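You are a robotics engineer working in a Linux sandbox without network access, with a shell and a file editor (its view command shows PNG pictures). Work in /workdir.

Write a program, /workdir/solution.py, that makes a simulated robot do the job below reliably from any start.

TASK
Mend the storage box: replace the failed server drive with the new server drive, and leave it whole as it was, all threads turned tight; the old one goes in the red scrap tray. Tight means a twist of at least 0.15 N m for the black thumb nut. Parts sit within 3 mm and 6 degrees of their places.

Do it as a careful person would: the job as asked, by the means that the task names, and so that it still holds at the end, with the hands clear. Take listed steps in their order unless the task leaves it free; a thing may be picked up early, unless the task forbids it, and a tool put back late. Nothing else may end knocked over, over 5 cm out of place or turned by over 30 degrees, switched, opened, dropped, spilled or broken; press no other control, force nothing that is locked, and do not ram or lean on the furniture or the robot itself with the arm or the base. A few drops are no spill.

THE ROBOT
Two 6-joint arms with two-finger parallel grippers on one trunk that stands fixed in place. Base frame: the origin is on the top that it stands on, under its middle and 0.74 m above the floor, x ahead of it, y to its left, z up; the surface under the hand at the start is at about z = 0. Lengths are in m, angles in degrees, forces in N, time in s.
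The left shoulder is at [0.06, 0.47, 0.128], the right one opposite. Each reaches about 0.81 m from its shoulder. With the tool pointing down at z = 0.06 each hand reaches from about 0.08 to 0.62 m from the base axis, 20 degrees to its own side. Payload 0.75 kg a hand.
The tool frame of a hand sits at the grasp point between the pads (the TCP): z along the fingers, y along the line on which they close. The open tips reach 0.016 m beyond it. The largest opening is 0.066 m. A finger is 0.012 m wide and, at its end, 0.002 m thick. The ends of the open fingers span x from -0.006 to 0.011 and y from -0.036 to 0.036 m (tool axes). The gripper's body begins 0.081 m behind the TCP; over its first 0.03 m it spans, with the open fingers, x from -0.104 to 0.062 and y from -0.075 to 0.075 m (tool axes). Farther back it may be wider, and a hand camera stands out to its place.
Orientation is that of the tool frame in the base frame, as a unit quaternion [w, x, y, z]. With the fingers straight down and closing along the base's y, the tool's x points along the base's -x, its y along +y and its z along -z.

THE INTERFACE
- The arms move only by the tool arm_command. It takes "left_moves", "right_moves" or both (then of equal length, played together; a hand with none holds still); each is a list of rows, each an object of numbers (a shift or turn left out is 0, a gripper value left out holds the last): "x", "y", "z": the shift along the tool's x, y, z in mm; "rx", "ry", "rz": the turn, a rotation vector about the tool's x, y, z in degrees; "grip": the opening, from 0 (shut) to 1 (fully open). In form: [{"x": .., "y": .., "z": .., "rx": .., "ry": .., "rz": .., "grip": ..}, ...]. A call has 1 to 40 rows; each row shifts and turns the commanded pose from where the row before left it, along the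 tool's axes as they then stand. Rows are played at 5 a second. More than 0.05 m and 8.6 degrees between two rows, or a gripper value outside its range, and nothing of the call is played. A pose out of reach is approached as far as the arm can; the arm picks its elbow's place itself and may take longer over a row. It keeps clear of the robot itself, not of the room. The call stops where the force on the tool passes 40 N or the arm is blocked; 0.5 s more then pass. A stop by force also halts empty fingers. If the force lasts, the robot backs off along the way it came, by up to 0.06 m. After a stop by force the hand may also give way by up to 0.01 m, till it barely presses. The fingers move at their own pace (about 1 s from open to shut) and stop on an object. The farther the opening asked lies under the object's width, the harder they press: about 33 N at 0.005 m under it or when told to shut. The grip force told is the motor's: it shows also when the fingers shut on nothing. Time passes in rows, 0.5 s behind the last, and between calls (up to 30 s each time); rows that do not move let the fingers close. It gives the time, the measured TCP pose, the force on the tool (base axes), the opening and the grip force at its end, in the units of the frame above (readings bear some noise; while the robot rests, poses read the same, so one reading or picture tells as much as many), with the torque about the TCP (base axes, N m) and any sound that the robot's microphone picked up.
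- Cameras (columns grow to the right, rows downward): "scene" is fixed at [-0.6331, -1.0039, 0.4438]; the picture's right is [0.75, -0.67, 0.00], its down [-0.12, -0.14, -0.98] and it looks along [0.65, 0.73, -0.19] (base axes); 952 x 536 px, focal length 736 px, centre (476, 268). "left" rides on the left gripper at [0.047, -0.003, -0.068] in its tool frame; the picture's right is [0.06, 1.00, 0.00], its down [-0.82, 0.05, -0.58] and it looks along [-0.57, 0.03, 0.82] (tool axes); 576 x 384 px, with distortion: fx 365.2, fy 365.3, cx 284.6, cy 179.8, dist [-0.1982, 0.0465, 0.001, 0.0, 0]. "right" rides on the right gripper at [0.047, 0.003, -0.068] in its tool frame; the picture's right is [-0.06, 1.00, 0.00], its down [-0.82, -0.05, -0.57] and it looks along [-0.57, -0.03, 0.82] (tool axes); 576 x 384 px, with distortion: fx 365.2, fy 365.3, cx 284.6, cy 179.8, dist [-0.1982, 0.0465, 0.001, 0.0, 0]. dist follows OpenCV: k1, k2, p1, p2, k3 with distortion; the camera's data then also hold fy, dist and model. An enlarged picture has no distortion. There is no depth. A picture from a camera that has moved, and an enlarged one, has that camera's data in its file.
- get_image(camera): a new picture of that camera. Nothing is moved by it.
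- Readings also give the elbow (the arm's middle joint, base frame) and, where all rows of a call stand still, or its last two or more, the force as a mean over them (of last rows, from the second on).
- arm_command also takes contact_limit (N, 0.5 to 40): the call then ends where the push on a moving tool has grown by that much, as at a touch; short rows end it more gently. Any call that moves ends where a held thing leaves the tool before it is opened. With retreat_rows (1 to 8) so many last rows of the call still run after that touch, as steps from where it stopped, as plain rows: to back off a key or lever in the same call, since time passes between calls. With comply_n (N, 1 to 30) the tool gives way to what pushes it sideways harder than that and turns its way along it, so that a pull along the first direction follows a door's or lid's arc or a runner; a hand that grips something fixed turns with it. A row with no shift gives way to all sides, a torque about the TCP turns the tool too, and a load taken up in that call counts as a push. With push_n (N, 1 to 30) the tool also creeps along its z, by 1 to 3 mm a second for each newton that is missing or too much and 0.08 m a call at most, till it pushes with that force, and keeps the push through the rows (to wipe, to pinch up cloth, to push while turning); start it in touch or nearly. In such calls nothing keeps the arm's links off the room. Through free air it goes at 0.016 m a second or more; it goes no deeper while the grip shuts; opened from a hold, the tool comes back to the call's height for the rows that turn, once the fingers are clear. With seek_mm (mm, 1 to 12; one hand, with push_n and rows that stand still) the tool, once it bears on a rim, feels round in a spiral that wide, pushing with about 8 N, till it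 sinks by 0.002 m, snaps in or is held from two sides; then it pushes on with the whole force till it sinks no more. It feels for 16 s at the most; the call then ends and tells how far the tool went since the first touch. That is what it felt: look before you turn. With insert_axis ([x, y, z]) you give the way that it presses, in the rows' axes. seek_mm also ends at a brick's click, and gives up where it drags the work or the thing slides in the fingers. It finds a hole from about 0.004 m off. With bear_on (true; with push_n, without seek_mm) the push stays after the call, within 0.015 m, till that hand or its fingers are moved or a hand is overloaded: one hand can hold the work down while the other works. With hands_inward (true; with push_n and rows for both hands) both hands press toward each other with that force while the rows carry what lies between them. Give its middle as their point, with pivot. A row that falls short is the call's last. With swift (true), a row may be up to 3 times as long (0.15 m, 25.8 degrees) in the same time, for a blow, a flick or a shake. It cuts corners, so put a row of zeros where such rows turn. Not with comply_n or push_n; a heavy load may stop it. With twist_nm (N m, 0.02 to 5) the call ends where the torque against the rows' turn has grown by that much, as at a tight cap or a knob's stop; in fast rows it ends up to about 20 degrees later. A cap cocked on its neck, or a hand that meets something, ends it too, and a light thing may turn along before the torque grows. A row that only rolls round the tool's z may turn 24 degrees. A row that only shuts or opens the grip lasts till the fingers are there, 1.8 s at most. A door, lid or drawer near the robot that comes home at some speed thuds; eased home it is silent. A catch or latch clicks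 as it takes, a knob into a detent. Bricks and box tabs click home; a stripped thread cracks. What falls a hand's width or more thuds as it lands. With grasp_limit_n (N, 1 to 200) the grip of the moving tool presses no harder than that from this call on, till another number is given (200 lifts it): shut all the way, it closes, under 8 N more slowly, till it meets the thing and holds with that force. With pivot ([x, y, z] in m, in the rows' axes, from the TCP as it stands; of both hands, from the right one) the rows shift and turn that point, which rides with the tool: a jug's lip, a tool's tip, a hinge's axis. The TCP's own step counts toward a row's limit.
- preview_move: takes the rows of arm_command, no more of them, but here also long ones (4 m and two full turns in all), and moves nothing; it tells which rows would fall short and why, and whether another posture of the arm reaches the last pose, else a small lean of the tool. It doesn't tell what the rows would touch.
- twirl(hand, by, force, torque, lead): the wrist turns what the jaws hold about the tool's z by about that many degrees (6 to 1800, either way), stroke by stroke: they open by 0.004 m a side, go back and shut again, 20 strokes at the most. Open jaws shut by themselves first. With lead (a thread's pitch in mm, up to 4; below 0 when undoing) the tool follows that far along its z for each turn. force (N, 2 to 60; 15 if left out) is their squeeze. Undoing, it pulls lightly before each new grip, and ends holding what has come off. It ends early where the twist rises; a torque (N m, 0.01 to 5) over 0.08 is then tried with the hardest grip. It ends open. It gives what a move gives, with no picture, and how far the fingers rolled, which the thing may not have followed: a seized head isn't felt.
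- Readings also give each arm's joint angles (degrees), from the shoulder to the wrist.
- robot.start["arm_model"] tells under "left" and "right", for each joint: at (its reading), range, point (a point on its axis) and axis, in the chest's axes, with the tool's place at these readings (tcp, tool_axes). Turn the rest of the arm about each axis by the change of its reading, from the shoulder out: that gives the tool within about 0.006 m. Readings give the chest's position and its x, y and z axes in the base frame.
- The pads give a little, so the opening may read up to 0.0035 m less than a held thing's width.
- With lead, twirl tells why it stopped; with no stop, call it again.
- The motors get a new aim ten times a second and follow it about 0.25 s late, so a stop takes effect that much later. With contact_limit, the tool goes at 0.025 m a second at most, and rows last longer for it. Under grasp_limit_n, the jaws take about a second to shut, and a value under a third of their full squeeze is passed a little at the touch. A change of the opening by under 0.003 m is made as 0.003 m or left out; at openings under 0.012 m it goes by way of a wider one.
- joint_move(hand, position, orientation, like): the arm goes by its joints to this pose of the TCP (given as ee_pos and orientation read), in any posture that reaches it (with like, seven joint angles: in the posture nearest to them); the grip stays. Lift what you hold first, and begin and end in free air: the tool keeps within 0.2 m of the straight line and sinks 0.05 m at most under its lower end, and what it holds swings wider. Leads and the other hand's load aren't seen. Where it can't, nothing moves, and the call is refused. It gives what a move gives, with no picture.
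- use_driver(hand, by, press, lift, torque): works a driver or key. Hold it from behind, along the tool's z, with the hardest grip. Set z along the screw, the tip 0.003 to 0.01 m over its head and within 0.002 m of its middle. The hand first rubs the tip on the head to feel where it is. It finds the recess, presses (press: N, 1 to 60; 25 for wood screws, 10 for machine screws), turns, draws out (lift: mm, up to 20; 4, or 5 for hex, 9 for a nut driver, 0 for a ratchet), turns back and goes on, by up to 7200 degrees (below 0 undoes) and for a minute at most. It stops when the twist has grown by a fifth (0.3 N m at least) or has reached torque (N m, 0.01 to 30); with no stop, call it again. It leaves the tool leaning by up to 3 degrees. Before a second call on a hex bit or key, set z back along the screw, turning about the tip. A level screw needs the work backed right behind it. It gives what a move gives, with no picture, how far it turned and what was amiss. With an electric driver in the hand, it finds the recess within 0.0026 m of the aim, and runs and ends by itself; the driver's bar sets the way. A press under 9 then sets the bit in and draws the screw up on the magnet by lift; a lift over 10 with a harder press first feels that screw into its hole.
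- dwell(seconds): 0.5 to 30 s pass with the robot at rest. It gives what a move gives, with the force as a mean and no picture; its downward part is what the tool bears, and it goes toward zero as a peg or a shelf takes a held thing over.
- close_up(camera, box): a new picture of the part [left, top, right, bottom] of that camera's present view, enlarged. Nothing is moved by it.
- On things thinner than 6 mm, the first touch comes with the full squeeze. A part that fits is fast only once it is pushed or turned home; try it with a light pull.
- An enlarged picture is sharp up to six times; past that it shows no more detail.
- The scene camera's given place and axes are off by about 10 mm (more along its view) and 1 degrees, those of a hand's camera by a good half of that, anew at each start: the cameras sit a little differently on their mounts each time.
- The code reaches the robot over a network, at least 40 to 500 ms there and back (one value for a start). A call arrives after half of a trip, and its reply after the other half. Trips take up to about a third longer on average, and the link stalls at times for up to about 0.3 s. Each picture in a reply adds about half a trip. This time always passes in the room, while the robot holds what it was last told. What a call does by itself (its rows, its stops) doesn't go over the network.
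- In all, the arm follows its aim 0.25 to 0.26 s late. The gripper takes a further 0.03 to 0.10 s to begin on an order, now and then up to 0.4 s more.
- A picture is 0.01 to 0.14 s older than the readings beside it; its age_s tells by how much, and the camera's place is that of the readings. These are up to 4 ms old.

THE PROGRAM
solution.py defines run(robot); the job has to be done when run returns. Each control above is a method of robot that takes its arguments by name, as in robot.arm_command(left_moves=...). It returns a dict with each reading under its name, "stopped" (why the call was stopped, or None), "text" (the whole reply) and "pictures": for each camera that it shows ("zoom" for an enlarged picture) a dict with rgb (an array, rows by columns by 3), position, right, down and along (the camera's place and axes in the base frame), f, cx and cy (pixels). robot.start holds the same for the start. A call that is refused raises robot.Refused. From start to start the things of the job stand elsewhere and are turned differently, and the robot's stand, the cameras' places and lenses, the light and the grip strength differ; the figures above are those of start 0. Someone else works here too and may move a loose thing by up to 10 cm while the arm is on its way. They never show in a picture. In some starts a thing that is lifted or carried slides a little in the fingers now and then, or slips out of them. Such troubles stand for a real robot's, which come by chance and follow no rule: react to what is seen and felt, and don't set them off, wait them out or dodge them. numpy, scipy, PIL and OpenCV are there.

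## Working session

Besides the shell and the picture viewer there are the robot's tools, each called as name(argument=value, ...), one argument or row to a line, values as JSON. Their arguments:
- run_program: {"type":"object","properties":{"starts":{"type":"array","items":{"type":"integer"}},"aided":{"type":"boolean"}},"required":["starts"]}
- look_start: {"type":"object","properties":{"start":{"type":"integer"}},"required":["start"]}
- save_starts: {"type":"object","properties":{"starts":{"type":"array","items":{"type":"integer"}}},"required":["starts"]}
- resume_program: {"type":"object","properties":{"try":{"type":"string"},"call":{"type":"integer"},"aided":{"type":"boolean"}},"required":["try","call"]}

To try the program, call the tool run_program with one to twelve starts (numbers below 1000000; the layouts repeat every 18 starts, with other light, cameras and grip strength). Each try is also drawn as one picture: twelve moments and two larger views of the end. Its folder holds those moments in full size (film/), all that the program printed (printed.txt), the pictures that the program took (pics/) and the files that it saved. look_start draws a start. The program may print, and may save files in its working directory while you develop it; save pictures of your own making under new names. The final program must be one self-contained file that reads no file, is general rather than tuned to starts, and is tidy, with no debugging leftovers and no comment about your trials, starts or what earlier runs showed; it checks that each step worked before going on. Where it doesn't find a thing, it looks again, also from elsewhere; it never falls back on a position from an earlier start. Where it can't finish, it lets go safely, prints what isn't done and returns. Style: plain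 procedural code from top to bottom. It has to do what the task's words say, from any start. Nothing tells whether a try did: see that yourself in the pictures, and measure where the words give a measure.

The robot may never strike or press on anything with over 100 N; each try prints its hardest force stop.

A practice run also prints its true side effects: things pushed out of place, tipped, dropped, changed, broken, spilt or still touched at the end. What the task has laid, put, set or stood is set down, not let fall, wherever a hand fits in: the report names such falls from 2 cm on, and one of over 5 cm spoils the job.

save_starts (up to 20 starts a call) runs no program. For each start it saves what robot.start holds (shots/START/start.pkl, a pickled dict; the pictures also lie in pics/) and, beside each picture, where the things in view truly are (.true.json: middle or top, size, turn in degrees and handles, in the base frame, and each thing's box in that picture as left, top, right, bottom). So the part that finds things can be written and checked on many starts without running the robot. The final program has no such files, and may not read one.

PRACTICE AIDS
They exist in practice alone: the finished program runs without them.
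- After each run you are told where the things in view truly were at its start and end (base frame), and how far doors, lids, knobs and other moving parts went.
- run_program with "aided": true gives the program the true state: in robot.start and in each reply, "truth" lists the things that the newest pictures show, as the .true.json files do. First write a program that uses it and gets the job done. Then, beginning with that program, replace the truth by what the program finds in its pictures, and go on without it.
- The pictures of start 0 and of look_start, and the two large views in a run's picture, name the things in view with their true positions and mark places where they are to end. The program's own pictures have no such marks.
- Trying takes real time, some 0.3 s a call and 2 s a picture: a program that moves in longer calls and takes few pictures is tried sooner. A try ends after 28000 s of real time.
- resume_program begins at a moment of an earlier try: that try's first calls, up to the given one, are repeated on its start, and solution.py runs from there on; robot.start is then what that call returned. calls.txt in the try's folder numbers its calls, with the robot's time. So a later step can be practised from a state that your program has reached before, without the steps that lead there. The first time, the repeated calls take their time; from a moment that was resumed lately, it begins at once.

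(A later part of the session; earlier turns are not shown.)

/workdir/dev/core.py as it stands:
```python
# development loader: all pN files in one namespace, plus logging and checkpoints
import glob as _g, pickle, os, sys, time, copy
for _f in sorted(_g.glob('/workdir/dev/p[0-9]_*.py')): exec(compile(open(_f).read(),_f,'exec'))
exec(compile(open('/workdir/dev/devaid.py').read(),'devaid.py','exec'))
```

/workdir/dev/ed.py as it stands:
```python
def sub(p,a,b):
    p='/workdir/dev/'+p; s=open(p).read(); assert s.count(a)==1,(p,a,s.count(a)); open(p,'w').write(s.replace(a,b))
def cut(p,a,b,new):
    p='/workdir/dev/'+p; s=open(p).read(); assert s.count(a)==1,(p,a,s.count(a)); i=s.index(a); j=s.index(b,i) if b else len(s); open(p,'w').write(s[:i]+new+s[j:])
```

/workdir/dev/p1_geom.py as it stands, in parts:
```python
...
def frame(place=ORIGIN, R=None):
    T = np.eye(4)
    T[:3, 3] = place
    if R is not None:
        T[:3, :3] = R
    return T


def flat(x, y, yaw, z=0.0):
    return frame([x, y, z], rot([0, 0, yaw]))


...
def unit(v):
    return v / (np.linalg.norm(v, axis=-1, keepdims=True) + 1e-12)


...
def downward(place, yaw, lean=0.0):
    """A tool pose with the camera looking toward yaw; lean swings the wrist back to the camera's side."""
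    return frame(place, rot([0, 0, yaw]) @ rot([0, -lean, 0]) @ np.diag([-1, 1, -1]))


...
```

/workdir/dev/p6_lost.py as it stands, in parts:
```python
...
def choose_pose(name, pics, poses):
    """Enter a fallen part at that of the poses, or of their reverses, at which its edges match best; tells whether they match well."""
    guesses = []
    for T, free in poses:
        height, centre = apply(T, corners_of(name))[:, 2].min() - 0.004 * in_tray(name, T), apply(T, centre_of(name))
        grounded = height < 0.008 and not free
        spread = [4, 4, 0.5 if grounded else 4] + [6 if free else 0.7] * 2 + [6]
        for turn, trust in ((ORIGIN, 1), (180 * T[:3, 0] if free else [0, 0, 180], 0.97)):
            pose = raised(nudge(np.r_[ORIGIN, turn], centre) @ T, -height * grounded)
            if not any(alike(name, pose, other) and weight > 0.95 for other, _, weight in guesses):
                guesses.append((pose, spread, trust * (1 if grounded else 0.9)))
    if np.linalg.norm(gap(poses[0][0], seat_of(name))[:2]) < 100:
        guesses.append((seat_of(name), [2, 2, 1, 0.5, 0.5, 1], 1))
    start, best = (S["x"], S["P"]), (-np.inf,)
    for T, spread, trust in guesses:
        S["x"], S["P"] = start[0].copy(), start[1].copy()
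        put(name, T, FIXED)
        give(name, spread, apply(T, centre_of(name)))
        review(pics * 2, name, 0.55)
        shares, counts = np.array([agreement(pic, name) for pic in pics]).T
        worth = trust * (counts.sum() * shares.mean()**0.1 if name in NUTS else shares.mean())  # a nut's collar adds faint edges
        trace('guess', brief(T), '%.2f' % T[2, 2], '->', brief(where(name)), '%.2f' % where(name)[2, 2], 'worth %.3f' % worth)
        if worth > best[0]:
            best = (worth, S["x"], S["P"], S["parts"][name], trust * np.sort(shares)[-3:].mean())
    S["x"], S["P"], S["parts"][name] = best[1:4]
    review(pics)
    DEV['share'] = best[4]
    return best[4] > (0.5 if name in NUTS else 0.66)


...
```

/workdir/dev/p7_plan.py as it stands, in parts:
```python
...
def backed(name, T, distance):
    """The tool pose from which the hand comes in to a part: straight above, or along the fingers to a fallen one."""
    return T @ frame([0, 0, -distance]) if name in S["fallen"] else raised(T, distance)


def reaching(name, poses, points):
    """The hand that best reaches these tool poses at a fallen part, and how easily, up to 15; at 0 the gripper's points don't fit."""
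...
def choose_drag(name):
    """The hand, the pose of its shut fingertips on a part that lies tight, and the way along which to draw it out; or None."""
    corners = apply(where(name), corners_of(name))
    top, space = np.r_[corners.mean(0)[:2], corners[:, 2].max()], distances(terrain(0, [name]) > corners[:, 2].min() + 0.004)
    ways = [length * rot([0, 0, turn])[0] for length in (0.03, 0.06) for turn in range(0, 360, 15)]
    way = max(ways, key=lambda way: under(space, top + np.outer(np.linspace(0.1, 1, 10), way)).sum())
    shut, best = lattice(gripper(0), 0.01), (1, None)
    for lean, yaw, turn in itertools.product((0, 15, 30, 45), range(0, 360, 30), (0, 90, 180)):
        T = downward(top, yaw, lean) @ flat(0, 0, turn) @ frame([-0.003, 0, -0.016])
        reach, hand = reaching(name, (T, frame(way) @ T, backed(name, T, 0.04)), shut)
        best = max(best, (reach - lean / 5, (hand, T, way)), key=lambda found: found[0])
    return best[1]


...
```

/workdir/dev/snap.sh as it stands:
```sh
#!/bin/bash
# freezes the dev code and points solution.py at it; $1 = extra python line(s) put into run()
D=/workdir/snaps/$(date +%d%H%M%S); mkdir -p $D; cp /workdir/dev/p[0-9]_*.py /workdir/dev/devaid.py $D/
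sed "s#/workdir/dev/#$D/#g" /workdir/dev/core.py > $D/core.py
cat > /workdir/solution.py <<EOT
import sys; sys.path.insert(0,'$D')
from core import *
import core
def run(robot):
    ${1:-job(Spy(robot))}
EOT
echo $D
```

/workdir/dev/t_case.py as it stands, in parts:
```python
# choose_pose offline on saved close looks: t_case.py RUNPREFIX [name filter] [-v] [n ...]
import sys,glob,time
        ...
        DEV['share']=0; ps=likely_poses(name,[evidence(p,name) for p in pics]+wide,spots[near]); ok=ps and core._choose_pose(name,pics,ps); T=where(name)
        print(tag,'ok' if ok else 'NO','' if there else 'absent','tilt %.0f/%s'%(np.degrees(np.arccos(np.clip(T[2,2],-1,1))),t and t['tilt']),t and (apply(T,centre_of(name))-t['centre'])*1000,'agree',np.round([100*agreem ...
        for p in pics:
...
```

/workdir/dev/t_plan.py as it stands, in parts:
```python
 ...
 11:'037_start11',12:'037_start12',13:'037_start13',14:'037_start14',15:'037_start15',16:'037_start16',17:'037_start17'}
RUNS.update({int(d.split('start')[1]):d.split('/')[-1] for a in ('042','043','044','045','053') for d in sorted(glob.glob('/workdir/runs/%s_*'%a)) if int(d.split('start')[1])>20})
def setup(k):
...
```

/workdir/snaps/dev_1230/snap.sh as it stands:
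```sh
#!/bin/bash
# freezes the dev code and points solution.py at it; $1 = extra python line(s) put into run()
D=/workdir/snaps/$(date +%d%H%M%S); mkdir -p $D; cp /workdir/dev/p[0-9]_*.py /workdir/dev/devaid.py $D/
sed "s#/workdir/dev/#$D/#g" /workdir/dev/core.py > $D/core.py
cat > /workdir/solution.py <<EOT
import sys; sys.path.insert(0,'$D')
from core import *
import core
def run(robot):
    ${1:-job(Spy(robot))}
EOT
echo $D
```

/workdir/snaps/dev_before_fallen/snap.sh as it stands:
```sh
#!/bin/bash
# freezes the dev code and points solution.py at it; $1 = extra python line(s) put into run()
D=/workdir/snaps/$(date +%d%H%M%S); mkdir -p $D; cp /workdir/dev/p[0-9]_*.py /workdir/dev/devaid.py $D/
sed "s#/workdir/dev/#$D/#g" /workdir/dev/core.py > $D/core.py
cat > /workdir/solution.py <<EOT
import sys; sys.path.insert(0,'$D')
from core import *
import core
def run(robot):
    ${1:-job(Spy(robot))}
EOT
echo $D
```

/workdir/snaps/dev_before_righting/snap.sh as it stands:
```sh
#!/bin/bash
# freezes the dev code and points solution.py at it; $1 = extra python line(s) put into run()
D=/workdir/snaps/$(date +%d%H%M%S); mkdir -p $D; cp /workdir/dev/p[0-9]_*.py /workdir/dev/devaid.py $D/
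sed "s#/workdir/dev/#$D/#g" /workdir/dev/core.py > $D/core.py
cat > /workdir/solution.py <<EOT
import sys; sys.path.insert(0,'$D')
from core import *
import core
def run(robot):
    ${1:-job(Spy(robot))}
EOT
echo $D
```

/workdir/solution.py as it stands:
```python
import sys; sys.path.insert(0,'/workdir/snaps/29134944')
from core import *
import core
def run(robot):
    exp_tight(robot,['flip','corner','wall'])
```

```bash
cd /workdir/runs/056_start91; grep -n "dragged\|choose_drag\|FOUND\|choose_pinch\|====\|TRUTH\|TROUBLE" trace.txt | cut -c1-210 | tail -60; sed -n 200,260p ../../dev/devaid.py
```

```text
504:  FOUND left nut [p76 ok t90/90 e6] [0.436, 0.178, 0.011]
505: = choose_pinch left nut -> left (0 6 -2 y90 t45) 0.022  #253
602:  FOUND left nut [p89 ok t0/180 e5] [0.432, 0.175, 0.008]
603: = choose_pinch left nut -> left (-5 3 17 y150 t45) 0.022  #291
701:   FOUND left nut [p102 ok t90/90 e7] [0.434, 0.173, 0.011]
702:  = choose_pinch left nut -> left (6 -0 17 y0 t45) 0.022  #329
813:   FOUND left nut [p115 ok t0/0 e7] [0.434, 0.175, 0.008]
814: ==== TOSS corner
953:   FOUND left nut [p129 ok t0/0 e6] [0.257, 0.194, 0.012]
954:  = choose_pinch left nut -> None  #400
955:  = choose_drag left nut -> left (249 200 35 y-0 t15) [-0.  0.  0.]  #400
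961:  dragged [-0.6  1.2 -3.5  0.6  0.2  0.1] [0.0, 0.6, 0.2]
1068:   FOUND left nut [p138 ok t0/0 e5] [0.252, 0.194, 0.012]
1069:  = choose_pinch left nut -> None  #420
1070:  = choose_drag left nut -> left (244 200 35 y-0 t15) [-0.  0.  0.]  #420
1076:  dragged [-2.   3.7 -3.3  0.7  0.3  0. ] [0.6, -0.1, -1.2]
1110:   FOUND left nut [p147 no t90/0 e27] [0.248, 0.192, 0.012]
1196:   FOUND left nut [p155 ok t0/0 e4] [0.248, 0.192, 0.012]
1197:  = choose_pinch left nut -> None  #453
1198:  = choose_drag left nut -> left (241 198 35 y-0 t15) [-0.  0.  0.]  #453
1204:  dragged [-1.3  1.6 -3.6  0.6  0.4  0.3] [0.5, -0.9, -1.1]
1310:   FOUND left nut [p164 ok t0/0 e4] [0.239, 0.194, 0.012]
1311:  = choose_pinch left nut -> None  #474
1312:  = choose_drag left nut -> left (233 200 35 y-0 t15) [-0.  0.  0.]  #474
1318:  dragged [-0.1  2.6 -3.7  0.5  0.3 -0. ] [1.7, -0.1, -0.2]
1421:   FOUND left nut [p181 ok t0/0 e3] [0.236, 0.19, 0.012]
1422:  = choose_pinch left nut -> None  #507
1423:  = choose_drag left nut -> left (231 196 35 y-0 t15) [-0.  0.  0.]  #507
1429:  dragged [-1.1  3.7 -5.4  0.7  0.5  0.2] [0.6, -0.9, -1.5]
1517:   FOUND left nut [p190 ok t0/0 e4] [0.232, 0.19, 0.012]
1518:  = choose_pinch left nut -> None  #528
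1519:  = choose_drag left nut -> left (226 197 35 y-0 t15) [-0.  0.  0.]  #528
1525:  dragged [-0.5  1.9 -2.2  0.3  0.1  0. ] [1.1, -1.8, -0.9]
1527: TROUBLE the fallen left nut can't be set upright
1528: TRUTH trouble chassis[0 1 0] hood[ 1  1 -1] tray[-3  1 -1] new drive[-2  4  0] left nut[-37  43   0] at [0.224, 0.192, 0.012] right nut[2 1 0]
1619:   FOUND left nut [p199 ok t0/0 e4] [0.224, 0.192, 0.012]
1620:  = choose_pinch left nut -> None  #552
1621:  = choose_drag left nut -> left (220 197 35 y-90 t0) [-0.  0.  0.]  #552
1627:  dragged [-0.2  0.1 -1.5  0.5  0.2  0.4] [-0.5, -0.3, -0.5]
1734:   FOUND left nut [p208 ok t0/0 e3] [0.222, 0.194, 0.012]
1735:  = choose_pinch left nut -> None  #573
1736:  = choose_drag left nut -> left (219 199 35 y-90 t0) [-0.  0.  0.]  #573
1742:  dragged [ 0.8  2.5 -1.   0.5  0.3 -0.1] [-1.6, 2.2, 0.6]
1777:   FOUND left nut [p217 no t61/0 e5] [0.221, 0.197, 0.012]
1882:   FOUND left nut [p225 ok t0/0 e5] [0.221, 0.197, 0.012]
1883:  = choose_pinch left nut -> None  #608
1884:  = choose_drag left nut -> left (220 199 35 y180 t0) [-0.  0.  0.]  #608
1890:  dragged [-1.2  4.3 -2.9  1.   0.6  0.3] [-0.7, 2.4, -2.1]
1978:   FOUND left nut [p234 ok t0/0 e4] [0.213, 0.201, 0.012]
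1979:  = choose_pinch left nut -> None  #628
1980:  = choose_drag left nut -> left (212 203 35 y180 t0) [-0.   0.1  0. ]  #628
1986:  dragged [-2.   1.8 -2.   0.5  0.2  0.3] [-0.3, -0.9, 0.1]
2074:   FOUND left nut [p243 ok t0/0 e3] [0.211, 0.202, 0.012]
2075:  = choose_pinch left nut -> None  #649
2076:  = choose_drag left nut -> left (211 204 35 y180 t0) [-0.  0.  0.]  #649
2082:  dragged [ 0.1  3.1 -4.5  1.   0.1 -0.1] [0.7, -1.3, -1.1]
2188:   FOUND left nut [p252 ok t0/0 e5] [0.182, 0.227, 0.012]
2189:  = choose_pinch left nut -> left (-2 -0 19 y0 t0) 0.022  #669
2218: TROUBLE the fallen left nut can't be set upright
2219: TRUTH trouble chassis[0 1 0] hood[ 1  1 -1] tray[-4  1 -1] new drive[-2  4  0] left nut[-3  5 -2] right nut[2 1 0]
            except (Trouble,robot.Refused) as e: print('TROUBLE #%d p%d'%(DEV['calls'],DEV['n']),e,end='; '); trace('TROUBLE',e); compare('trouble'); save_ck()
        else:
            print(); lost.add(name); S['fallen'].pop(name,None)
            if S['parts'][name]['owner'] in SIDE: return

def drop_at(name,place):
    hand,_=fetch(name,tuple); hold=inv(where(name))@where(hand); best=None
    shut=lattice(gripper(0.036),0.01)
    for z in np.arange(0.03,0.2,0.01):
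        for yaw,lean in itertools.product(range(0,360,30),(0,15,-15)):
            T=flat(*place[:2],yaw,z)@frame(ORIGIN,rot([0,lean,0]))@hold
            if margin(hand,T)>5 and margin(hand,raised(T,0.05))>3 and headroom(T,terrain(0.004,[name]),shut)>0.002 and route(hand,T): best=T; break
        if best is not None: break
    if best is None: raise Trouble('no drop pose')
    travel(hand,best); settle(hand,lambda:best,[1,1,2,2,2,3]); take_reply(S['robot'].arm_command(**{hand+'_moves':[{'grip':0.036/0.066}]+[{'x':0}]*3}))
    try: command(hand,[{'x':0}]); put(name,flat(*place[:2],0),FIXED); S['fallen'][name]=0.022
    except Trouble: pass
    line(hand,lifted(hand,where(hand),where(hand)[2,3]+0.05),free=False)
def flip_over(name):
    global stance
    keep=stance; F=nudge([0,0,0,180,0,0],centre_of(name))
    def flipped(n,hold):
        w,pose=keep(n,inv(F)@hold); return w,pose@inv(F)
    stance=flipped
    try:
        for k in range(3):
            free_hands(); find_fallen(name)
            if where(name)[2,2]<-0.9: break
            hand,hold,S['fallen'][name]=choose_pinch(name); pick(hand,name,hold); lay_aside(hand,name)
    finally: stance=keep
def exp_tight(robot,kinds,name='left nut'):
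    begin(Spy(robot)); run_steps(0,3); rng=np.random.default_rng(int(1e4*abs(robot.start['left_ee_pos'][0])))
    for kind in kinds:
        print(kind,end=': '); trace('==== TOSS',kind)
        try:
            h=choose_grasp(name,where(name))[0]
            if kind=='corner':
                locate('tray'); drop_at(name,min((apply(where('tray'),[0.05*a,0.065*b,0]) for a in BOTH for b in BOTH),key=lambda p:abs(np.linalg.norm(p-shoulder(h))-0.38)))
            elif kind=='wall':
                drop_at(name,min((apply(where('chassis'),p) for s in BOTH for p in ([0.07*s,0.068,0],[0.07*s,-0.068,0],[0.126*s,0,0])),key=lambda p:abs(np.linalg.norm(p-shoulder(h))-0.38)))
            else:
                toss(name,rng,(70,100))
                if kind=='flip': flip_over(name); print('|',end=' ')
        except (Trouble,robot.Refused) as e: print('toss failed',e); attempt(free_hands)
        for k in range(2):
            try: free_hands(); name in S['fallen'] and (recover(name),S['fallen'].pop(name)); t=true_of(name); print('done',t and t['tilt']); break
            except (Trouble,robot.Refused) as e: print('TROUBLE #%d p%d'%(DEV['calls'],DEV['n']),e,end='; '); trace('TROUBLE',e); compare('trouble'); save_ck()
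        else: return print()
```

```bash
cd /workdir/dev; cat > /tmp/e.py <<'E'
from ed import *
sub('p7_plan.py','''    for lean, yaw, turn in itertools.product((0, 15, 30, 45), range(0, 360, 30), (0, 90, 180)):
        T = downward(top, yaw, lean) @ flat(0, 0, turn) @ frame([-0.003, 0, -0.016])
        reach, hand = reaching(name, (T, frame(way) @ T, backed(name, T, 0.04)), shut)
        best = max(best, (reach - lean / 5, (hand, T, way)), key=lambda found: found[0])
''','''    for behind, lean, yaw, turn in itertools.product((0, 0.004, 0.007), (0, 15, 30, 45), range(0, 360, 30), (0, 90, 180)):
        T = downward(top - behind * unit(way), yaw, lean) @ flat(0, 0, turn) @ frame([-0.003, 0, -0.016])
        reach, hand = reaching(name, (T, frame(way) @ T, backed(name, T, 0.04)), shut)
        worth = reach - lean / 5 + 1500 * behind * (reach > 3)  # pressed behind its middle, the part doesn't tip
        best = max(best, (worth, (hand, T, way)), key=lambda found: found[0])
''')
E
PYTHONPATH=/workdir/dev python3 /tmp/e.py; cd /workdir/runs/056_start97; grep -n "====\|TROUBLE\|TRUTH" trace.txt | cut -c1-200; n=$(grep -n "TOSS flip" trace.txt | cut -d: -f1); sed -n "$n,+45p" trace.txt | cut -c1-170; cat printed.txt | cut -c1-400
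```

```text
1: ==== STEP 0 getting ready #0 t0
8: TRUTH step 
10: ==== STEP 1 finding the things #13 t19
92: TRUTH step chassis[-2  1  0] hood[-2  1  0] tray[-3  1 -1] new drive[-3  2  0] left nut[-2  1  1] right nut[-1  0  1]
94: ==== STEP 2 undoing the left nut #80 t220
174: TRUTH step chassis[0 2 0] hood[2 2 0] tray[-3  1 -1] new drive[-3  2  0] left nut[-3  3  0] right nut[2 2 1]
176: ==== TOSS flip
194: ==== TOSS corner
459: TROUBLE the fallen left nut can't be found
460: TRUTH trouble chassis[-3  2  0] hood[-2  2 -1] tray[-2  1 -1] new drive[-3  2  0] left nut[-299 -190  182] at [0.263, 0.19, 0.012] right nut[ -22 -251  147] at [0.263, 0.19, 0.012]
720: TROUBLE the fallen left nut can't be found
721: TRUTH trouble chassis[-4  1  0] hood[-2  1  0] tray[-3  0 -1] new drive[-3  2  0] left nut[ 198 -190  150] at [0.263, 0.19, 0.012] right nut[ -21 -252  147] at [0.263, 0.19, 0.012]
 ==== TOSS flip
 = choose_grasp left nut (368 441 0 y1 t0) -> left (0 0 20 y180 t0) (368 441 0 y1 t0)  #168
 > fetch left nut . #168
  = choose_grasp left nut (368 441 0 y1 t0) -> left (0 0 20 y180 t0) (368 441 0 y1 t0)  #168
  > locate left nut left #168
    = line left (364 440 146 y-180 t0) -> None [-0.4 -0.7 -1.6] F[ 1.2 -0.2 -0.5] w40.3 #169
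   = travel left (367 459 172 y80 t15) -> None [-1.7  0.   0.4] F[-1.5 -0.3  0.2] w65.9 #170
   pic 50 l left nut 0.95 n35 e0.92 [-1.3  2.8  0.1  0.   0.  -0. ] 
  = choose_grasp left nut (366 444 0 y1 t0) -> left (0 0 20 y180 t0) (366 444 0 y1 t0)  #171
  > pick left left nut (0 0 20 y180 t0) #171
   > reach_for left left nut (0 0 20 y180 t0) #171
     = line left (366 444 70 y-179 t0) -> None [-1.2  1.8  0.1] F[-1.1  0.6 -0.3] w40.0 #173
    = travel left (366 444 70 y-179 t0) -> None [-1.2  1.8  0.1] F[-1.1  0.6 -0.3] w40.0 #173
    pic 51 l left nut 0.00 n0 e0.06 [ 0. -0.  0. -0.  0. -0.] REJECTED
 > free_hands #174
   = line left (365 445 146 y-179 t0) -> None [ 2.8 -0.5  0.2] F[ 1.8 -1.7  0.7] w48.0 #176
  = travel left (260 460 320 y177 t0) -> None [-1.8  0.3 -1.4] F[0.6 1.2 0.4] w65.9 #177
 > free_hands #177
 ==== TOSS corner
 = choose_grasp left nut (366 444 0 y1 t0) -> left (0 0 20 y180 t0) (366 444 0 y1 t0)  #180
 > locate tray #180
  = travel left (251 292 222 y140 t5) -> None [ 2.   0.3 -1.8] F[1.7 0.1 0.1] w65.9 #181
  pic 52 l tray 0.90 n157 e0.81 [-5.2  0.8 -1.4  0.2  0.5 -0.1] 
 > fetch left nut . #182
  = choose_grasp left nut (367 442 0 y1 t0) -> left (0 0 20 y180 t0) (367 442 0 y1 t0)  #182
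  > locate left nut left #182
   = travel left (366 460 172 y80 t15) -> None [-0.2 -2.1 -0.6] F[ 1.4 -0.4  0.4] w65.9 #183
   pic 53 l left nut 0.00 n0 e0.10 [-0.  0. -0. -0. -0.  0.] REJECTED
   = travel left (382 373 157 y-80 t5) -> None [-1.4  2.  -0.4] F[-0.7 -0.5  0.9] w65.9 #185
   pic 54 l left nut 0.00 n0 e0.09 [ 0.  0.  0. -0.  0.  0.] REJECTED
   > identify left nut . 0 #186
    pic 54 l left nut 0.97 n29 e0.95 [-0.7  3.1  0.3  0.1 -0.   0. ] 
    pic 53 l left nut 0.99 n21 e0.98 [-1.3 -0.8  0.3  0.   0.1 -0.1] 
    pic 54 l left nut 0.98 n29 e0.98 [-2.8  1.6  0.3  0.   0.   0. ] 
    pic 53 l left nut 1.00 n21 e1.00 [-0.3 -1.5  0.3 -0.1  0.1 -0.1] 
    pic 54 l left nut 0.97 n29 e0.95 [-3.1 -0.8  0.3  0.   0.1  0. ] 
    pic 53 l left nut 0.99 n21 e0.98 [ 0.8 -1.2  0.3 -0.1  0.  -0.1] 
  = choose_grasp left nut (279 464 0 y0 t0) -> left (0 0 20 y180 t0) (279 464 0 y0 t0)  #186
  > pick left left nut (0 0 20 y180 t0) #186
   > reach_for left left nut (0 0 20 y180 t0) #186
     = line left (279 464 70 y-180 t0) -> None [-0.9 -0.7  0.7] F[ 1.4  0.2 -1.4] w40.0 #188
    = travel left (279 464 70 y-180 t0) -> None [-0.9 -0.7  0.7] F[ 1.4  0.2 -1.4] w40.0 #188
    pic 55 l left nut 1.00 n63 e0.99 [ 0.6 -1.9  0.8  0.  -0.  -0.2] 
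    = line left (280 463 42 y-180 t0) -> None [ 0.9 -0.3 -0.2] F[ 0.8 -0.9 -1.2] w40.0 #190
    = settle left . -> 0.9491 [ 0.9 -0.3 -0.2 -0.2  0.2 -0.1] #190
    pic 56 l left nut 0.95 n77 e0.90 [ 0.1 -0.6  0.3  0.1 -0.  -0.1] 
flip: toss failed the left nut isn't where it was
done 0
corner: [p60 no t0/0 e3] [p68 no t0/0 e2] TROUBLE #322 p122 the fallen left nut can't be found; [p164 no t0/0 e4] [p188 no t90/0 e917] TROUBLE #451 p194 the fallen left nut can't be found; 
```

```bash
cd /workdir; dev/snap.sh "exp_tight(robot,['corner','wall','flip'])"; cat solution.py
```

```text
/workdir/snaps/29143922
import sys; sys.path.insert(0,'/workdir/snaps/29143922')
from core import *
import core
def run(robot):
    exp_tight(robot,['corner','wall','flip'])
```

run_program(
  starts=[91,97,57],
  aided=true,
)

```text
start 91: the program ran to its end; ended at 1264 s after 548 calls; force stops 0; side effects: none; picture: runs/057_start91/film.png
truly, at the start (base frame, m): storage box chassis middle [0.199, -0.046, 0.079], turned -81.0 degrees; storage box hood middle [0.199, -0.046, 0.125], turned -81.0 degrees; new server drive middle [0.158, -0.245, 0.054], turned -90.0 degrees; black thumb nut middle [0.185, 0.043, 0.158], turned -81.0 degrees; black thumb nut middle [0.212, -0.135, 0.158], turned -81.0 degrees; leaflet middle [0.51, -0.297, 0.133], turned -104.0 degrees; red scrap tray middle [0.193, 0.245, 0.018], turned -90.0 degrees
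truly, at the end (base frame, m): storage box chassis middle [0.199, -0.046, 0.079], turned -81.0 degrees; storage box hood middle [0.198, -0.046, 0.125], turned -81.0 degrees; new server drive middle [0.158, -0.245, 0.054], turned -90.0 degrees; black thumb nut middle [-0.038, 0.085, 0.011], turned 120.0 degrees; black thumb nut middle [0.213, -0.135, 0.158], turned -81.0 degrees; scrap tray top [0.194, 0.245, 0.004], turned -90.0 degrees; leaflet middle [0.51, -0.297, 0.133], turned -104.0 degrees; red scrap tray middle [0.194, 0.245, 0.018], turned -90.0 degrees
corner: [p56 ok t0/0 e7] [p65 ok t0/0 e6] [p74 ok t0/0 e5] [p87 ok t0/0 e7] done 0
wall: [p172 no t0/0 e174] TROUBLE #443 p178 the fallen left nut can't be found; [p180 no t146/0 e197] [p188 no t146/0 e243] TROUBLE #547 p234 the fallen left nut can't be found;

start 97: the program ran to its end; ended at 1139 s after 468 calls; force stops 0; side effects: none; picture: runs/057_start97/film.png
truly, at the start (base frame, m): storage box chassis middle [0.182, 0.002, 0.079], turned -46.0 degrees; storage box hood middle [0.182, 0.002, 0.125], turned -46.0 degrees; new server drive middle [0.258, -0.145, 0.054], turned -90.0 degrees; black thumb nut middle [0.119, 0.067, 0.158], turned -46.0 degrees; black thumb nut middle [0.244, -0.062, 0.158], turned -46.0 degrees; scrap tray top [0.334, 0.23, 0.004], turned -98.0 degrees; red scrap tray middle [0.334, 0.23, 0.018], turned -98.0 degrees; leaflet middle [0.519, -0.181, 0.133], turned -71.0 degrees
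truly, at the end (base frame, m): storage box chassis middle [0.182, 0.002, 0.079], turned -46.0 degrees; storage box hood middle [0.181, 0.002, 0.125], turned -46.0 degrees; new server drive middle [0.258, -0.145, 0.054], turned -90.0 degrees; black thumb nut middle [0.374, 0.438, 0.008], turned 67.0 degrees; black thumb nut middle [0.244, -0.062, 0.158], turned -46.0 degrees; scrap tray top [0.335, 0.23, 0.004], turned -97.0 degrees; red scrap tray middle [0.335, 0.23, 0.018], turned -97.0 degrees; leaflet middle [0.519, -0.181, 0.133], turned -71.0 degrees
corner: [p56 ok t0/0 e3] [p65 ok t179/0 e4] [p78 ok t90/90 e4] [p91 ok t0/0 e4] done 0
wall: [p104 ok t0/0 e3] done 0
flip: [p125 ok t180/180 e4] | [p133 ok t180/180 e4] [p146 ok t90/90 e4] [p159 ok t0/0 e4] done 0

start 57: the program ran to its end; ended at 753 s after 345 calls; force stops 0; side effects: none; picture: runs/057_start57/film.png
truly, at the start (base frame, m): storage box chassis middle [0.113, 0.199, 0.079], turned -82.0 degrees; storage box hood middle [0.113, 0.199, 0.125], turned -82.0 degrees; new server drive middle [0.258, -0.045, 0.054], turned -90.0 degrees; black thumb nut middle [0.1, 0.288, 0.158], turned -82.0 degrees; black thumb nut middle [0.125, 0.11, 0.158], turned -82.0 degrees; scrap tray top [0.33, 0.337, 0.004], turned -89.0 degrees; red scrap tray middle [0.33, 0.337, 0.018], turned -89.0 degrees; leaflet middle [0.461, -0.166, 0.133], turned -75.0 degrees
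truly, at the end (base frame, m): storage box chassis middle [0.113, 0.199, 0.079], turned -82.0 degrees; storage box hood middle [0.112, 0.199, 0.125], turned -82.0 degrees; new server drive middle [0.258, -0.045, 0.054], turned -90.0 degrees; black thumb nut middle [0.366, 0.556, 0.008], turned 158.0 degrees; black thumb nut middle [0.125, 0.11, 0.158], turned -82.0 degrees; scrap tray top [0.33, 0.337, 0.004], turned -89.0 degrees; red scrap tray middle [0.33, 0.337, 0.018], turned -89.0 degrees; leaflet middle [0.461, -0.166, 0.133], turned -75.0 degrees
corner: toss failed the left nut isn't where it was
done 0
wall: [p59 ok t0/0 e7] done 0
flip: [p73 ok t180/74 e52] | [p81 ok t180/74 e52] [p94 ok t90/90 e7] [p107 ok t0/0 e5] done 0
```

```bash
cd /workdir/dev; cat > /tmp/e.py <<'E'
from ed import *
sub('p6_lost.py','''    DEV['share'] = best[4]
''','')
sub('t_case.py',",'%.2f'%DEV['share']","")
E
PYTHONPATH=/workdir/dev python3 /tmp/e.py; cat build.py; cd ..; python3 dev/build.py; grep -n "DEV\|trace\|brief" solution.py; python3 -c "import solution"; wc solution.py; awk 'length>130' solution.py | wc -l; cp solution.py safe_02.py
```

```text
import glob,re,sys
s=''.join(open(f).read() for f in sorted(glob.glob('/workdir/dev/p[0-9]_*.py')))
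s=''.join(l for l in s.splitlines(True) if not re.match(r'\s*trace\(',l))
s=re.sub(r'\n{4,}','\n\n\n',s)
open(sys.argv[1] if len(sys.argv)>1 else '/workdir/solution.py','w').write(s); print(len(s.splitlines()),'lines')
2245 lines
  2245  14450 107181 solution.py
14
```

run_program(
  starts=[100,101,102,103,104,105,106,107,108,109],
)

```text
start 100: the program ran to its end; ended at 1548 s after 792 calls; force stops 0; side effects: none; picture: runs/058_start100/film.png
truly, at the start (base frame, m): storage box chassis middle [0.186, -0.027, 0.079], turned -88.0 degrees; storage box hood middle [0.186, -0.027, 0.125], turned -88.0 degrees; new server drive middle [0.108, -0.295, 0.054], turned -90.0 degrees; black thumb nut middle [0.182, 0.063, 0.158], turned -88.0 degrees; black thumb nut middle [0.19, -0.117, 0.158], turned -88.0 degrees; scrap tray top [0.143, 0.195, 0.004], turned -90.0 degrees; red scrap tray middle [0.143, 0.195, 0.018], turned -90.0 degrees; leaflet middle [0.316, -0.486, 0.133], turned -84.0 degrees
truly, at the end (base frame, m): storage box chassis middle [0.185, -0.027, 0.079], turned -88.0 degrees; storage box hood middle [0.184, -0.028, 0.125], turned -88.0 degrees; black thumb nut middle [0.182, 0.063, 0.158], turned -37.0 degrees; failed server drive middle [0.144, 0.192, 0.054], turned -90.0 degrees; scrap tray top [0.143, 0.195, 0.004], turned -90.0 degrees; leaflet middle [0.316, -0.486, 0.133], turned -84.0 degrees; red scrap tray middle [0.143, 0.195, 0.018], turned -90.0 degrees
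The box is mended.

start 101: the program ran to its end; ended at 1421 s after 713 calls; force stops 0; side effects: none; picture: runs/058_start101/film.png
truly, at the start (base frame, m): storage box chassis middle [0.153, -0.178, 0.079], turned -48.0 degrees; storage box hood middle [0.153, -0.178, 0.125], turned -48.0 degrees; new server drive middle [0.158, -0.345, 0.054], turned -90.0 degrees; black thumb nut middle [0.092, -0.112, 0.158], turned -48.0 degrees; black thumb nut middle [0.213, -0.245, 0.158], turned -48.0 degrees; scrap tray top [0.193, 0.145, 0.004], turned -90.0 degrees; leaflet middle [0.544, -0.352, 0.133], turned -104.0 degrees
truly, at the end (base frame, m): storage box chassis middle [0.151, -0.18, 0.079], turned -49.0 degrees; storage box hood middle [0.15, -0.181, 0.125], turned -49.0 degrees; black thumb nut middle [0.092, -0.113, 0.158], turned -34.0 degrees; black thumb nut middle [0.211, -0.248, 0.159], turned -101.0 degrees; failed server drive middle [0.158, 0.127, 0.054], turned 0.0 degrees; leaflet middle [0.544, -0.352, 0.133], turned -104.0 degrees; red scrap tray middle [0.193, 0.146, 0.018], turned -90.0 degrees
The box is mended.

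start 102: the program ran to its end; ended at 1470 s after 767 calls; force stops 0; side effects: none; picture: runs/058_start102/film.png
truly, at the start (base frame, m): storage box chassis middle [0.183, -0.048, 0.079], turned -67.0 degrees; storage box hood middle [0.183, -0.048, 0.125], turned -67.0 degrees; new server drive middle [0.258, -0.245, 0.054], turned -90.0 degrees; black thumb nut middle [0.148, 0.035, 0.158], turned -67.0 degrees; black thumb nut middle [0.218, -0.131, 0.158], turned -67.0 degrees; scrap tray top [0.293, 0.245, 0.004], turned -90.0 degrees; red scrap tray middle [0.293, 0.245, 0.018], turned -90.0 degrees; leaflet middle [0.509, -0.315, 0.133], turned -98.0 degrees
truly, at the end (base frame, m): storage box chassis middle [0.183, -0.048, 0.079], turned -67.0 degrees; storage box hood middle [0.182, -0.049, 0.125], turned -67.0 degrees; black thumb nut middle [0.148, 0.035, 0.158], turned -95.0 degrees; failed server drive middle [0.296, 0.244, 0.054], turned -90.0 degrees; leaflet middle [0.509, -0.315, 0.133], turned -98.0 degrees; red scrap tray middle [0.293, 0.245, 0.018], turned -90.0 degrees
The box is mended.

start 103: the program ran to its end; ended at 1589 s after 744 calls; force stops 0; side effects: none; picture: runs/058_start103/film.png
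truly, at the start (base frame, m): storage box chassis middle [0.279, -0.038, 0.079], turned -116.0 degrees; storage box hood middle [0.279, -0.038, 0.125], turned -116.0 degrees; new server drive middle [0.208, -0.195, 0.054], turned -90.0 degrees; black thumb nut middle [0.318, 0.043, 0.158], turned -116.0 degrees; black thumb nut middle [0.24, -0.119, 0.158], turned -116.0 degrees; scrap tray top [0.265, 0.187, 0.004], turned 82.0 degrees; red scrap tray middle [0.265, 0.187, 0.018], turned 82.0 degrees; leaflet middle [0.589, -0.172, 0.133], turned -86.0 degrees
truly, at the end (base frame, m): storage box chassis middle [0.278, -0.037, 0.079], turned -115.0 degrees; storage box hood middle [0.277, -0.037, 0.125], turned -115.0 degrees; black thumb nut middle [0.317, 0.044, 0.158], turned -80.0 degrees; black thumb nut middle [0.24, -0.118, 0.159], turned 174.0 degrees; failed server drive middle [0.267, 0.184, 0.054], turned -98.0 degrees; red scrap tray middle [0.265, 0.187, 0.018], turned 81.0 degrees
The box is mended.

start 104: the program ran to its end; ended at 1454 s after 764 calls; force stops 0; side effects: none; picture: runs/058_start104/film.png
truly, at the start (base frame, m): storage box chassis middle [0.278, -0.048, 0.079], turned -98.0 degrees; storage box hood middle [0.278, -0.048, 0.125], turned -98.0 degrees; new server drive middle [0.158, -0.195, 0.054], turned -90.0 degrees; black thumb nut middle [0.291, 0.041, 0.158], turned -98.0 degrees; black thumb nut middle [0.266, -0.137, 0.158], turned -98.0 degrees; scrap tray top [0.237, 0.192, 0.004], turned 2.0 degrees; red scrap tray middle [0.237, 0.192, 0.018], turned 2.0 degrees; leaflet middle [0.548, -0.227, 0.133], turned -106.0 degrees
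truly, at the end (base frame, m): storage box chassis middle [0.279, -0.048, 0.079], turned -98.0 degrees; storage box hood middle [0.278, -0.047, 0.125], turned -98.0 degrees; black thumb nut middle [0.291, 0.041, 0.158], turned -69.0 degrees; black thumb nut middle [0.266, -0.137, 0.158], turned -154.0 degrees; failed server drive middle [0.22, 0.155, 0.054], turned 2.0 degrees; scrap tray top [0.237, 0.193, 0.004], turned 2.0 degrees; red scrap tray middle [0.237, 0.193, 0.018], turned 2.0 degrees; leaflet middle [0.548, -0.227, 0.133], turned -106.0 degrees
Trouble: the bar isn't where it was
The box is mended.

start 105: the program ran to its end; ended at 1884 s after 822 calls; force stops 0; side effects: none; picture: runs/058_start105/film.png
truly, at the start (base frame, m): storage box chassis middle [0.224, -0.052, 0.079], turned -116.0 degrees; storage box hood middle [0.224, -0.052, 0.125], turned -116.0 degrees; new server drive middle [0.258, -0.245, 0.054], turned -90.0 degrees; black thumb nut middle [0.263, 0.029, 0.158], turned -116.0 degrees; black thumb nut middle [0.185, -0.133, 0.158], turned -116.0 degrees; scrap tray top [0.293, 0.245, 0.004], turned -90.0 degrees; red scrap tray middle [0.293, 0.245, 0.018], turned -90.0 degrees; leaflet middle [0.538, -0.4, 0.133], turned -104.0 degrees
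truly, at the end (base frame, m): storage box chassis middle [0.224, -0.053, 0.079], turned -116.0 degrees; storage box hood middle [0.223, -0.053, 0.125], turned -116.0 degrees; black thumb nut middle [0.263, 0.029, 0.158], turned 13.0 degrees; black thumb nut middle [0.185, -0.134, 0.159], turned 154.0 degrees; failed server drive middle [0.292, 0.244, 0.054], turned -90.0 degrees; scrap tray top [0.294, 0.245, 0.004], turned -90.0 degrees; leaflet middle [0.538, -0.4, 0.133], turned -104.0 degrees; red scrap tray middle [0.294, 0.245, 0.018], turned -90.0 degrees
Trouble: the left nut sits askew in the fingers
The box is mended.

start 106: the program ran to its end; ended at 1923 s after 915 calls; force stops 0; side effects: none; picture: runs/058_start106/film.png
truly, at the start (base frame, m): storage box chassis middle [0.276, -0.109, 0.079], turned -123.0 degrees; storage box hood middle [0.276, -0.109, 0.125], turned -123.0 degrees; new server drive middle [0.208, -0.345, 0.054], turned -90.0 degrees; black thumb nut middle [0.325, -0.033, 0.158], turned -123.0 degrees; black thumb nut middle [0.227, -0.185, 0.158], turned -123.0 degrees; scrap tray top [0.243, 0.145, 0.004], turned -90.0 degrees; leaflet middle [0.589, -0.359, 0.133], turned -84.0 degrees
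truly, at the end (base frame, m): storage box chassis middle [0.279, -0.114, 0.079], turned -126.0 degrees; storage box hood middle [0.278, -0.115, 0.125], turned -126.0 degrees; black thumb nut middle [0.332, -0.042, 0.158], turned -98.0 degrees; black thumb nut middle [0.226, -0.187, 0.159], turned 141.0 degrees; failed server drive middle [0.207, 0.127, 0.054], turned 0.0 degrees; scrap tray top [0.243, 0.145, 0.004], turned -90.0 degrees; leaflet middle [0.589, -0.359, 0.133], turned -84.0 degrees; red scrap tray middle [0.243, 0.145, 0.018], turned -90.0 degrees
Trouble: row 1 steps farther than a row can; nothing moved
Trouble: the bridge can't be found
Trouble: the bridge can't be found
Trouble: the bridge isn't where it was
The box is mended.

start 107: the program ran to its end; ended at 1470 s after 755 calls; force stops 0; side effects: none; picture: runs/058_start107/film.png
truly, at the start (base frame, m): storage box chassis middle [0.193, -0.048, 0.079], turned -111.0 degrees; storage box hood middle [0.193, -0.048, 0.125], turned -111.0 degrees; new server drive middle [0.108, -0.245, 0.054], turned -90.0 degrees; black thumb nut middle [0.225, 0.036, 0.158], turned -111.0 degrees; black thumb nut middle [0.161, -0.132, 0.158], turned -111.0 degrees; scrap tray top [0.143, 0.245, 0.004], turned -90.0 degrees; leaflet middle [0.453, -0.325, 0.133], turned -99.0 degrees; red scrap tray middle [0.143, 0.245, 0.018], turned -90.0 degrees
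truly, at the end (base frame, m): storage box chassis middle [0.193, -0.048, 0.079], turned -111.0 degrees; storage box hood middle [0.192, -0.047, 0.125], turned -111.0 degrees; black thumb nut middle [0.225, 0.036, 0.158], turned -92.0 degrees; black thumb nut middle [0.161, -0.132, 0.158], turned 147.0 degrees; failed server drive middle [0.143, 0.244, 0.054], turned -45.0 degrees; scrap tray top [0.143, 0.245, 0.004], turned -90.0 degrees; leaflet middle [0.453, -0.325, 0.133], turned -99.0 degrees; red scrap tray middle [0.143, 0.245, 0.018], turned -90.0 degrees
The box is mended.

start 108: the program ran to its end; ended at 1392 s after 748 calls; force stops 0; side effects: none; picture: runs/058_start108/film.png
truly, at the start (base frame, m): storage box chassis middle [0.154, 0.017, 0.079], turned -76.0 degrees; storage box hood middle [0.154, 0.017, 0.125], turned -76.0 degrees; new server drive middle [0.158, -0.245, 0.054], turned -90.0 degrees; black thumb nut middle [0.132, 0.105, 0.158], turned -76.0 degrees; black thumb nut middle [0.176, -0.07, 0.158], turned -76.0 degrees; red scrap tray middle [0.193, 0.245, 0.018], turned -90.0 degrees; leaflet middle [0.457, -0.28, 0.133], turned -93.0 degrees
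truly, at the end (base frame, m): storage box chassis middle [0.155, 0.018, 0.079], turned -76.0 degrees; storage box hood middle [0.155, 0.017, 0.124], turned -76.0 degrees; black thumb nut middle [0.133, 0.105, 0.158], turned -21.0 degrees; black thumb nut middle [0.178, -0.069, 0.158], turned 136.0 degrees; failed server drive middle [0.191, 0.245, 0.054], turned -90.0 degrees; leaflet middle [0.457, -0.28, 0.133], turned -93.0 degrees; red scrap tray middle [0.193, 0.245, 0.018], turned -90.0 degrees
The box is mended.

start 109: the program ran to its end; ended at 1627 s after 840 calls; force stops 0; side effects: none; picture: runs/058_start109/film.png
truly, at the start (base frame, m): storage box chassis middle [0.199, -0.046, 0.079], turned -81.0 degrees; storage box hood middle [0.199, -0.046, 0.125], turned -81.0 degrees; new server drive middle [0.158, -0.245, 0.054], turned -90.0 degrees; black thumb nut middle [0.185, 0.043, 0.158], turned -81.0 degrees; black thumb nut middle [0.212, -0.135, 0.158], turned -81.0 degrees; scrap tray top [0.193, 0.245, 0.004], turned -90.0 degrees; leaflet middle [0.51, -0.297, 0.133], turned -104.0 degrees; red scrap tray middle [0.193, 0.245, 0.018], turned -90.0 degrees
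truly, at the end (base frame, m): storage box chassis middle [0.2, -0.046, 0.079], turned -81.0 degrees; storage box hood middle [0.199, -0.047, 0.125], turned -81.0 degrees; black thumb nut middle [0.186, 0.042, 0.158], turned -7.0 degrees; black thumb nut middle [0.214, -0.135, 0.158], turned 130.0 degrees; failed server drive middle [0.194, 0.244, 0.054], turned -90.0 degrees; scrap tray top [0.193, 0.245, 0.004], turned -90.0 degrees; leaflet middle [0.51, -0.297, 0.133], turned -104.0 degrees; red scrap tray middle [0.193, 0.245, 0.018], turned -90.0 degrees
Trouble: the left nut sits askew in the fingers
Trouble: the left nut sits askew in the fingers
Trouble: the right nut isn't where it was
The box is mended.
```

```bash
cd /workdir; ls runs/058_start100 runs/058_start100/film; ls runs/058_start100/pics | tail -5; python3 -c "
import cv2; print(cv2.imread('runs/058_start100/film.png').shape)"; cat dev/sp.py dev/viz.py
```

```text
runs/058_start100:
calls.txt
film
film.png
pics
printed.txt
solution.py

runs/058_start100/film:
00_0s.png
01_42s.png
02_111s.png
03_178s.png
04_251s.png
05_350s.png
06_542s.png
07_750s.png
08_926s.png
09_1097s.png
10_1350s.png
11_1548s.png
833_right.png
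843_right.json
843_right.png
848_right.json
848_right.png
(1000, 1280, 3)
# mosaic of the simulator's own pictures: sp.py RUN 682l,683r cols scale gamma
import sys,cv2,numpy as np
run,ns,cols=sys.argv[1],sys.argv[2].split(','),int(sys.argv[3]); sc=float(sys.argv[4]) if len(sys.argv)>4 else 1; g=float(sys.argv[5]) if len(sys.argv)>5 else 1
ims=[]
for n in ns:
    im=cv2.imread('/workdir/runs/%s/pics/%03d_%s.png'%(run,int(n[:-1]),{'l':'left','r':'right','s':'scene'}[n[-1]])); im=cv2.resize(im,(576,384))
    im=cv2.resize((255*(im/255.)**g).astype(np.uint8),None,fx=sc,fy=sc,interpolation=cv2.INTER_AREA if sc<1 else cv2.INTER_CUBIC); cv2.putText(im,n,(5,18),0,.6,(0,255,255),2); ims.append(im)
ims+=[ims[0]*0]*(-len(ims)%cols)
cv2.imwrite('/workdir/pics/a.png',np.vstack([np.hstack(ims[i:i+cols]) for i in range(0,len(ims),cols)]))
from kin import *
import glob
def load(run,i): return pickle.load(open(f'/workdir/runs/{run}/snap{i:03d}.pkl','rb'))
def project(pic,P):
    P=np.asarray(P,float); x=P[...,0]/P[...,2]; y=P[...,1]/P[...,2]
    if 'dist' in pic:
        k1,k2,p1,p2,_=pic['dist']; r2=x*x+y*y; g=1+k1*r2+k2*r2*r2
        x,y=x*g+2*p1*x*y+p2*(r2+2*x*x),y*g+p1*(r2+2*y*y)+2*p2*x*y
    return np.stack([pic['f']*x+pic['cx'],pic.get('fy',pic['f'])*y+pic['cy']],-1)
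def boxedges(lo,hi):
    E=[]
    for a in range(3):
        b,c=(a+1)%3,(a+2)%3
        for i in (lo,hi):
            for j in (lo,hi):
                p=np.zeros(3);p[b]=i[b];p[c]=j[c];q=p.copy();p[a]=lo[a];q[a]=hi[a];E.append((p,q))
    return E
def drawedges(im,pic,T,E,col=(255,0,255),sc=1):
    for p,q in E:
        P=apply(T,np.linspace(p,q,20)); P=P[(P[:,2]>0.01)&(np.hypot(P[:,0],P[:,1])<1.4*P[:,2])]
        if len(P)>1: cv2.polylines(im,[np.round(((project(pic,P)+.5)*sc-.5)*8).astype(np.int32)],False,col,1,cv2.LINE_AA,3)
def mosaic(ims,cols,path='/workdir/pics/a.png',sc=1,labels=None):
    ims=[cv2.resize(i,None,fx=sc,fy=sc,interpolation=cv2.INTER_AREA if sc<1 else cv2.INTER_CUBIC) if sc!=1 else i.copy() for i in ims]
    H=max(i.shape[0] for i in ims);W=max(i.shape[1] for i in ims);n=(len(ims)+cols-1)//cols
    o=np.zeros((H*n,W*cols,3),np.uint8)
    for k,i in enumerate(ims):
        if labels is not None: cv2.putText(i,str(labels[k]),(4,16),0,0.5,(255,255,0),1,cv2.LINE_AA)
        o[k//cols*H:k//cols*H+i.shape[0],k%cols*W:k%cols*W+i.shape[1]]=i
    cv2.imwrite(path,o[:,:,::-1])
def truthpose(truth,name):
    t=[x for x in truth if x['name']==name][0]
    return frame([t['centre'][0],t['centre'][1],0],rot([0,0,t['yaw']]))
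def gam(im,g=0.6): return (255*(im/255.)**g).astype(np.uint8)
```

View /workdir/runs/058_start100/film.png

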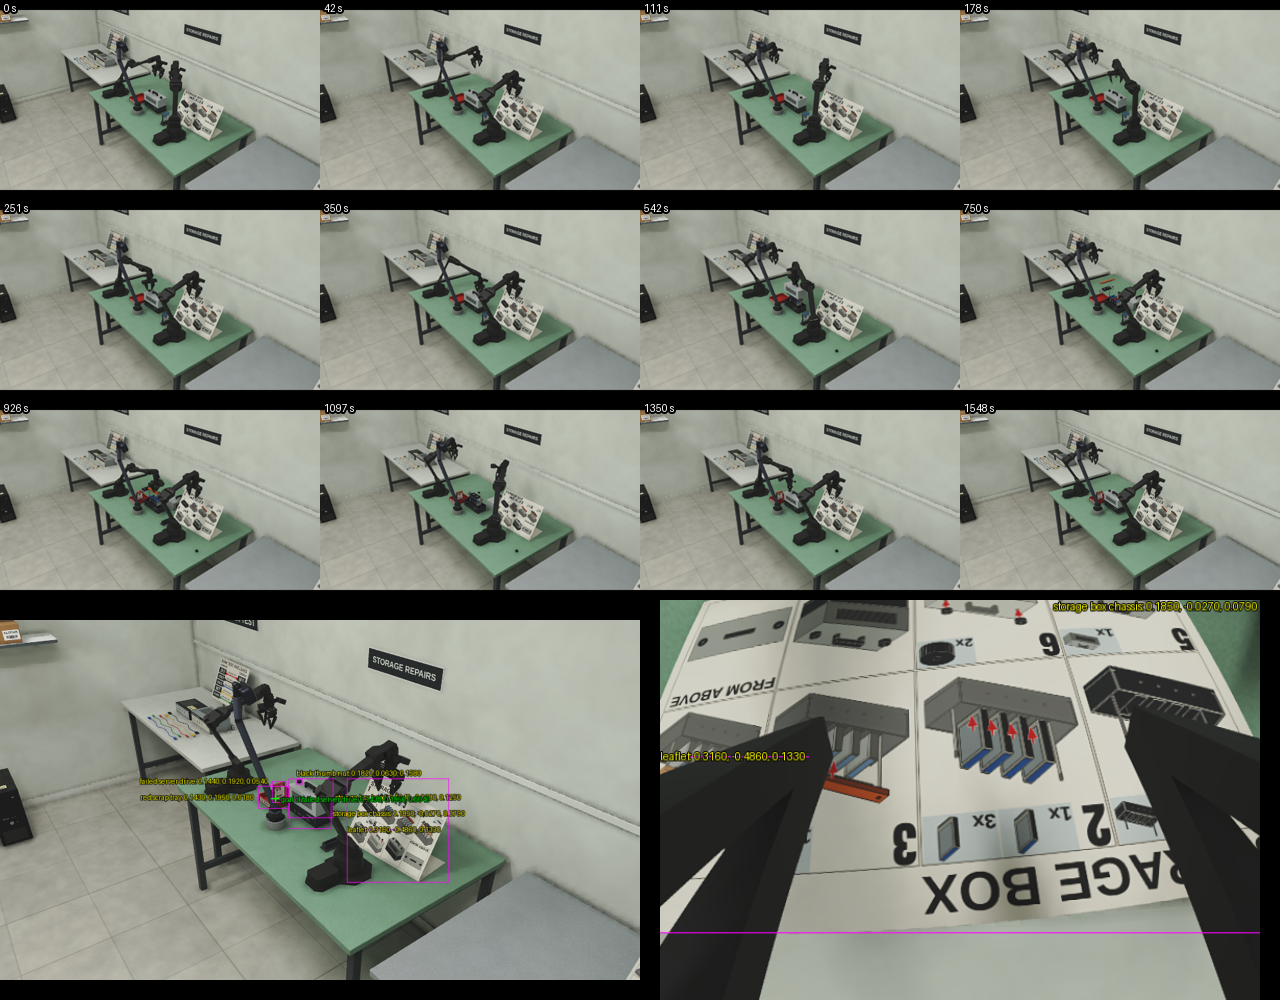

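```bash
cd /workdir; cat > dev/t_last.py <<'E'
# last hand picture of each try of a run: t_last.py PREFIX
import sys,glob,cv2,numpy as np
ims=[]
for d in sorted(glob.glob('/workdir/runs/%s_*'%sys.argv[1])):
    fs=sorted((f for f in glob.glob(d+'/pics/*.png') if 'scene' not in f),key=lambda f:int(f.split('/')[-1].split('_')[0]))
    im=cv2.resize(cv2.imread(fs[-1]),(384,256),interpolation=cv2.INTER_AREA); cv2.putText(im,d.split('start')[-1],(5,18),0,.6,(0,255,255),2); ims.append(im)
ims+=[ims[0]*0]*(-len(ims)%4)
cv2.imwrite('/workdir/pics/a.png',np.vstack([np.hstack(ims[i:i+4]) for i in range(0,len(ims),4)]))
E
python3 dev/t_last.py 058; head -5 runs/058_start106/calls.txt; grep -n -i "refus\|stop" runs/058_start106/calls.txt | head; ls runs/058_start106/pics | wc -l
```

```text
1 1.8 s arm_command
2 4.4 s arm_command
3 6.2 s arm_command
4 9.0 s arm_command
5 10.2 s arm_command
498
```

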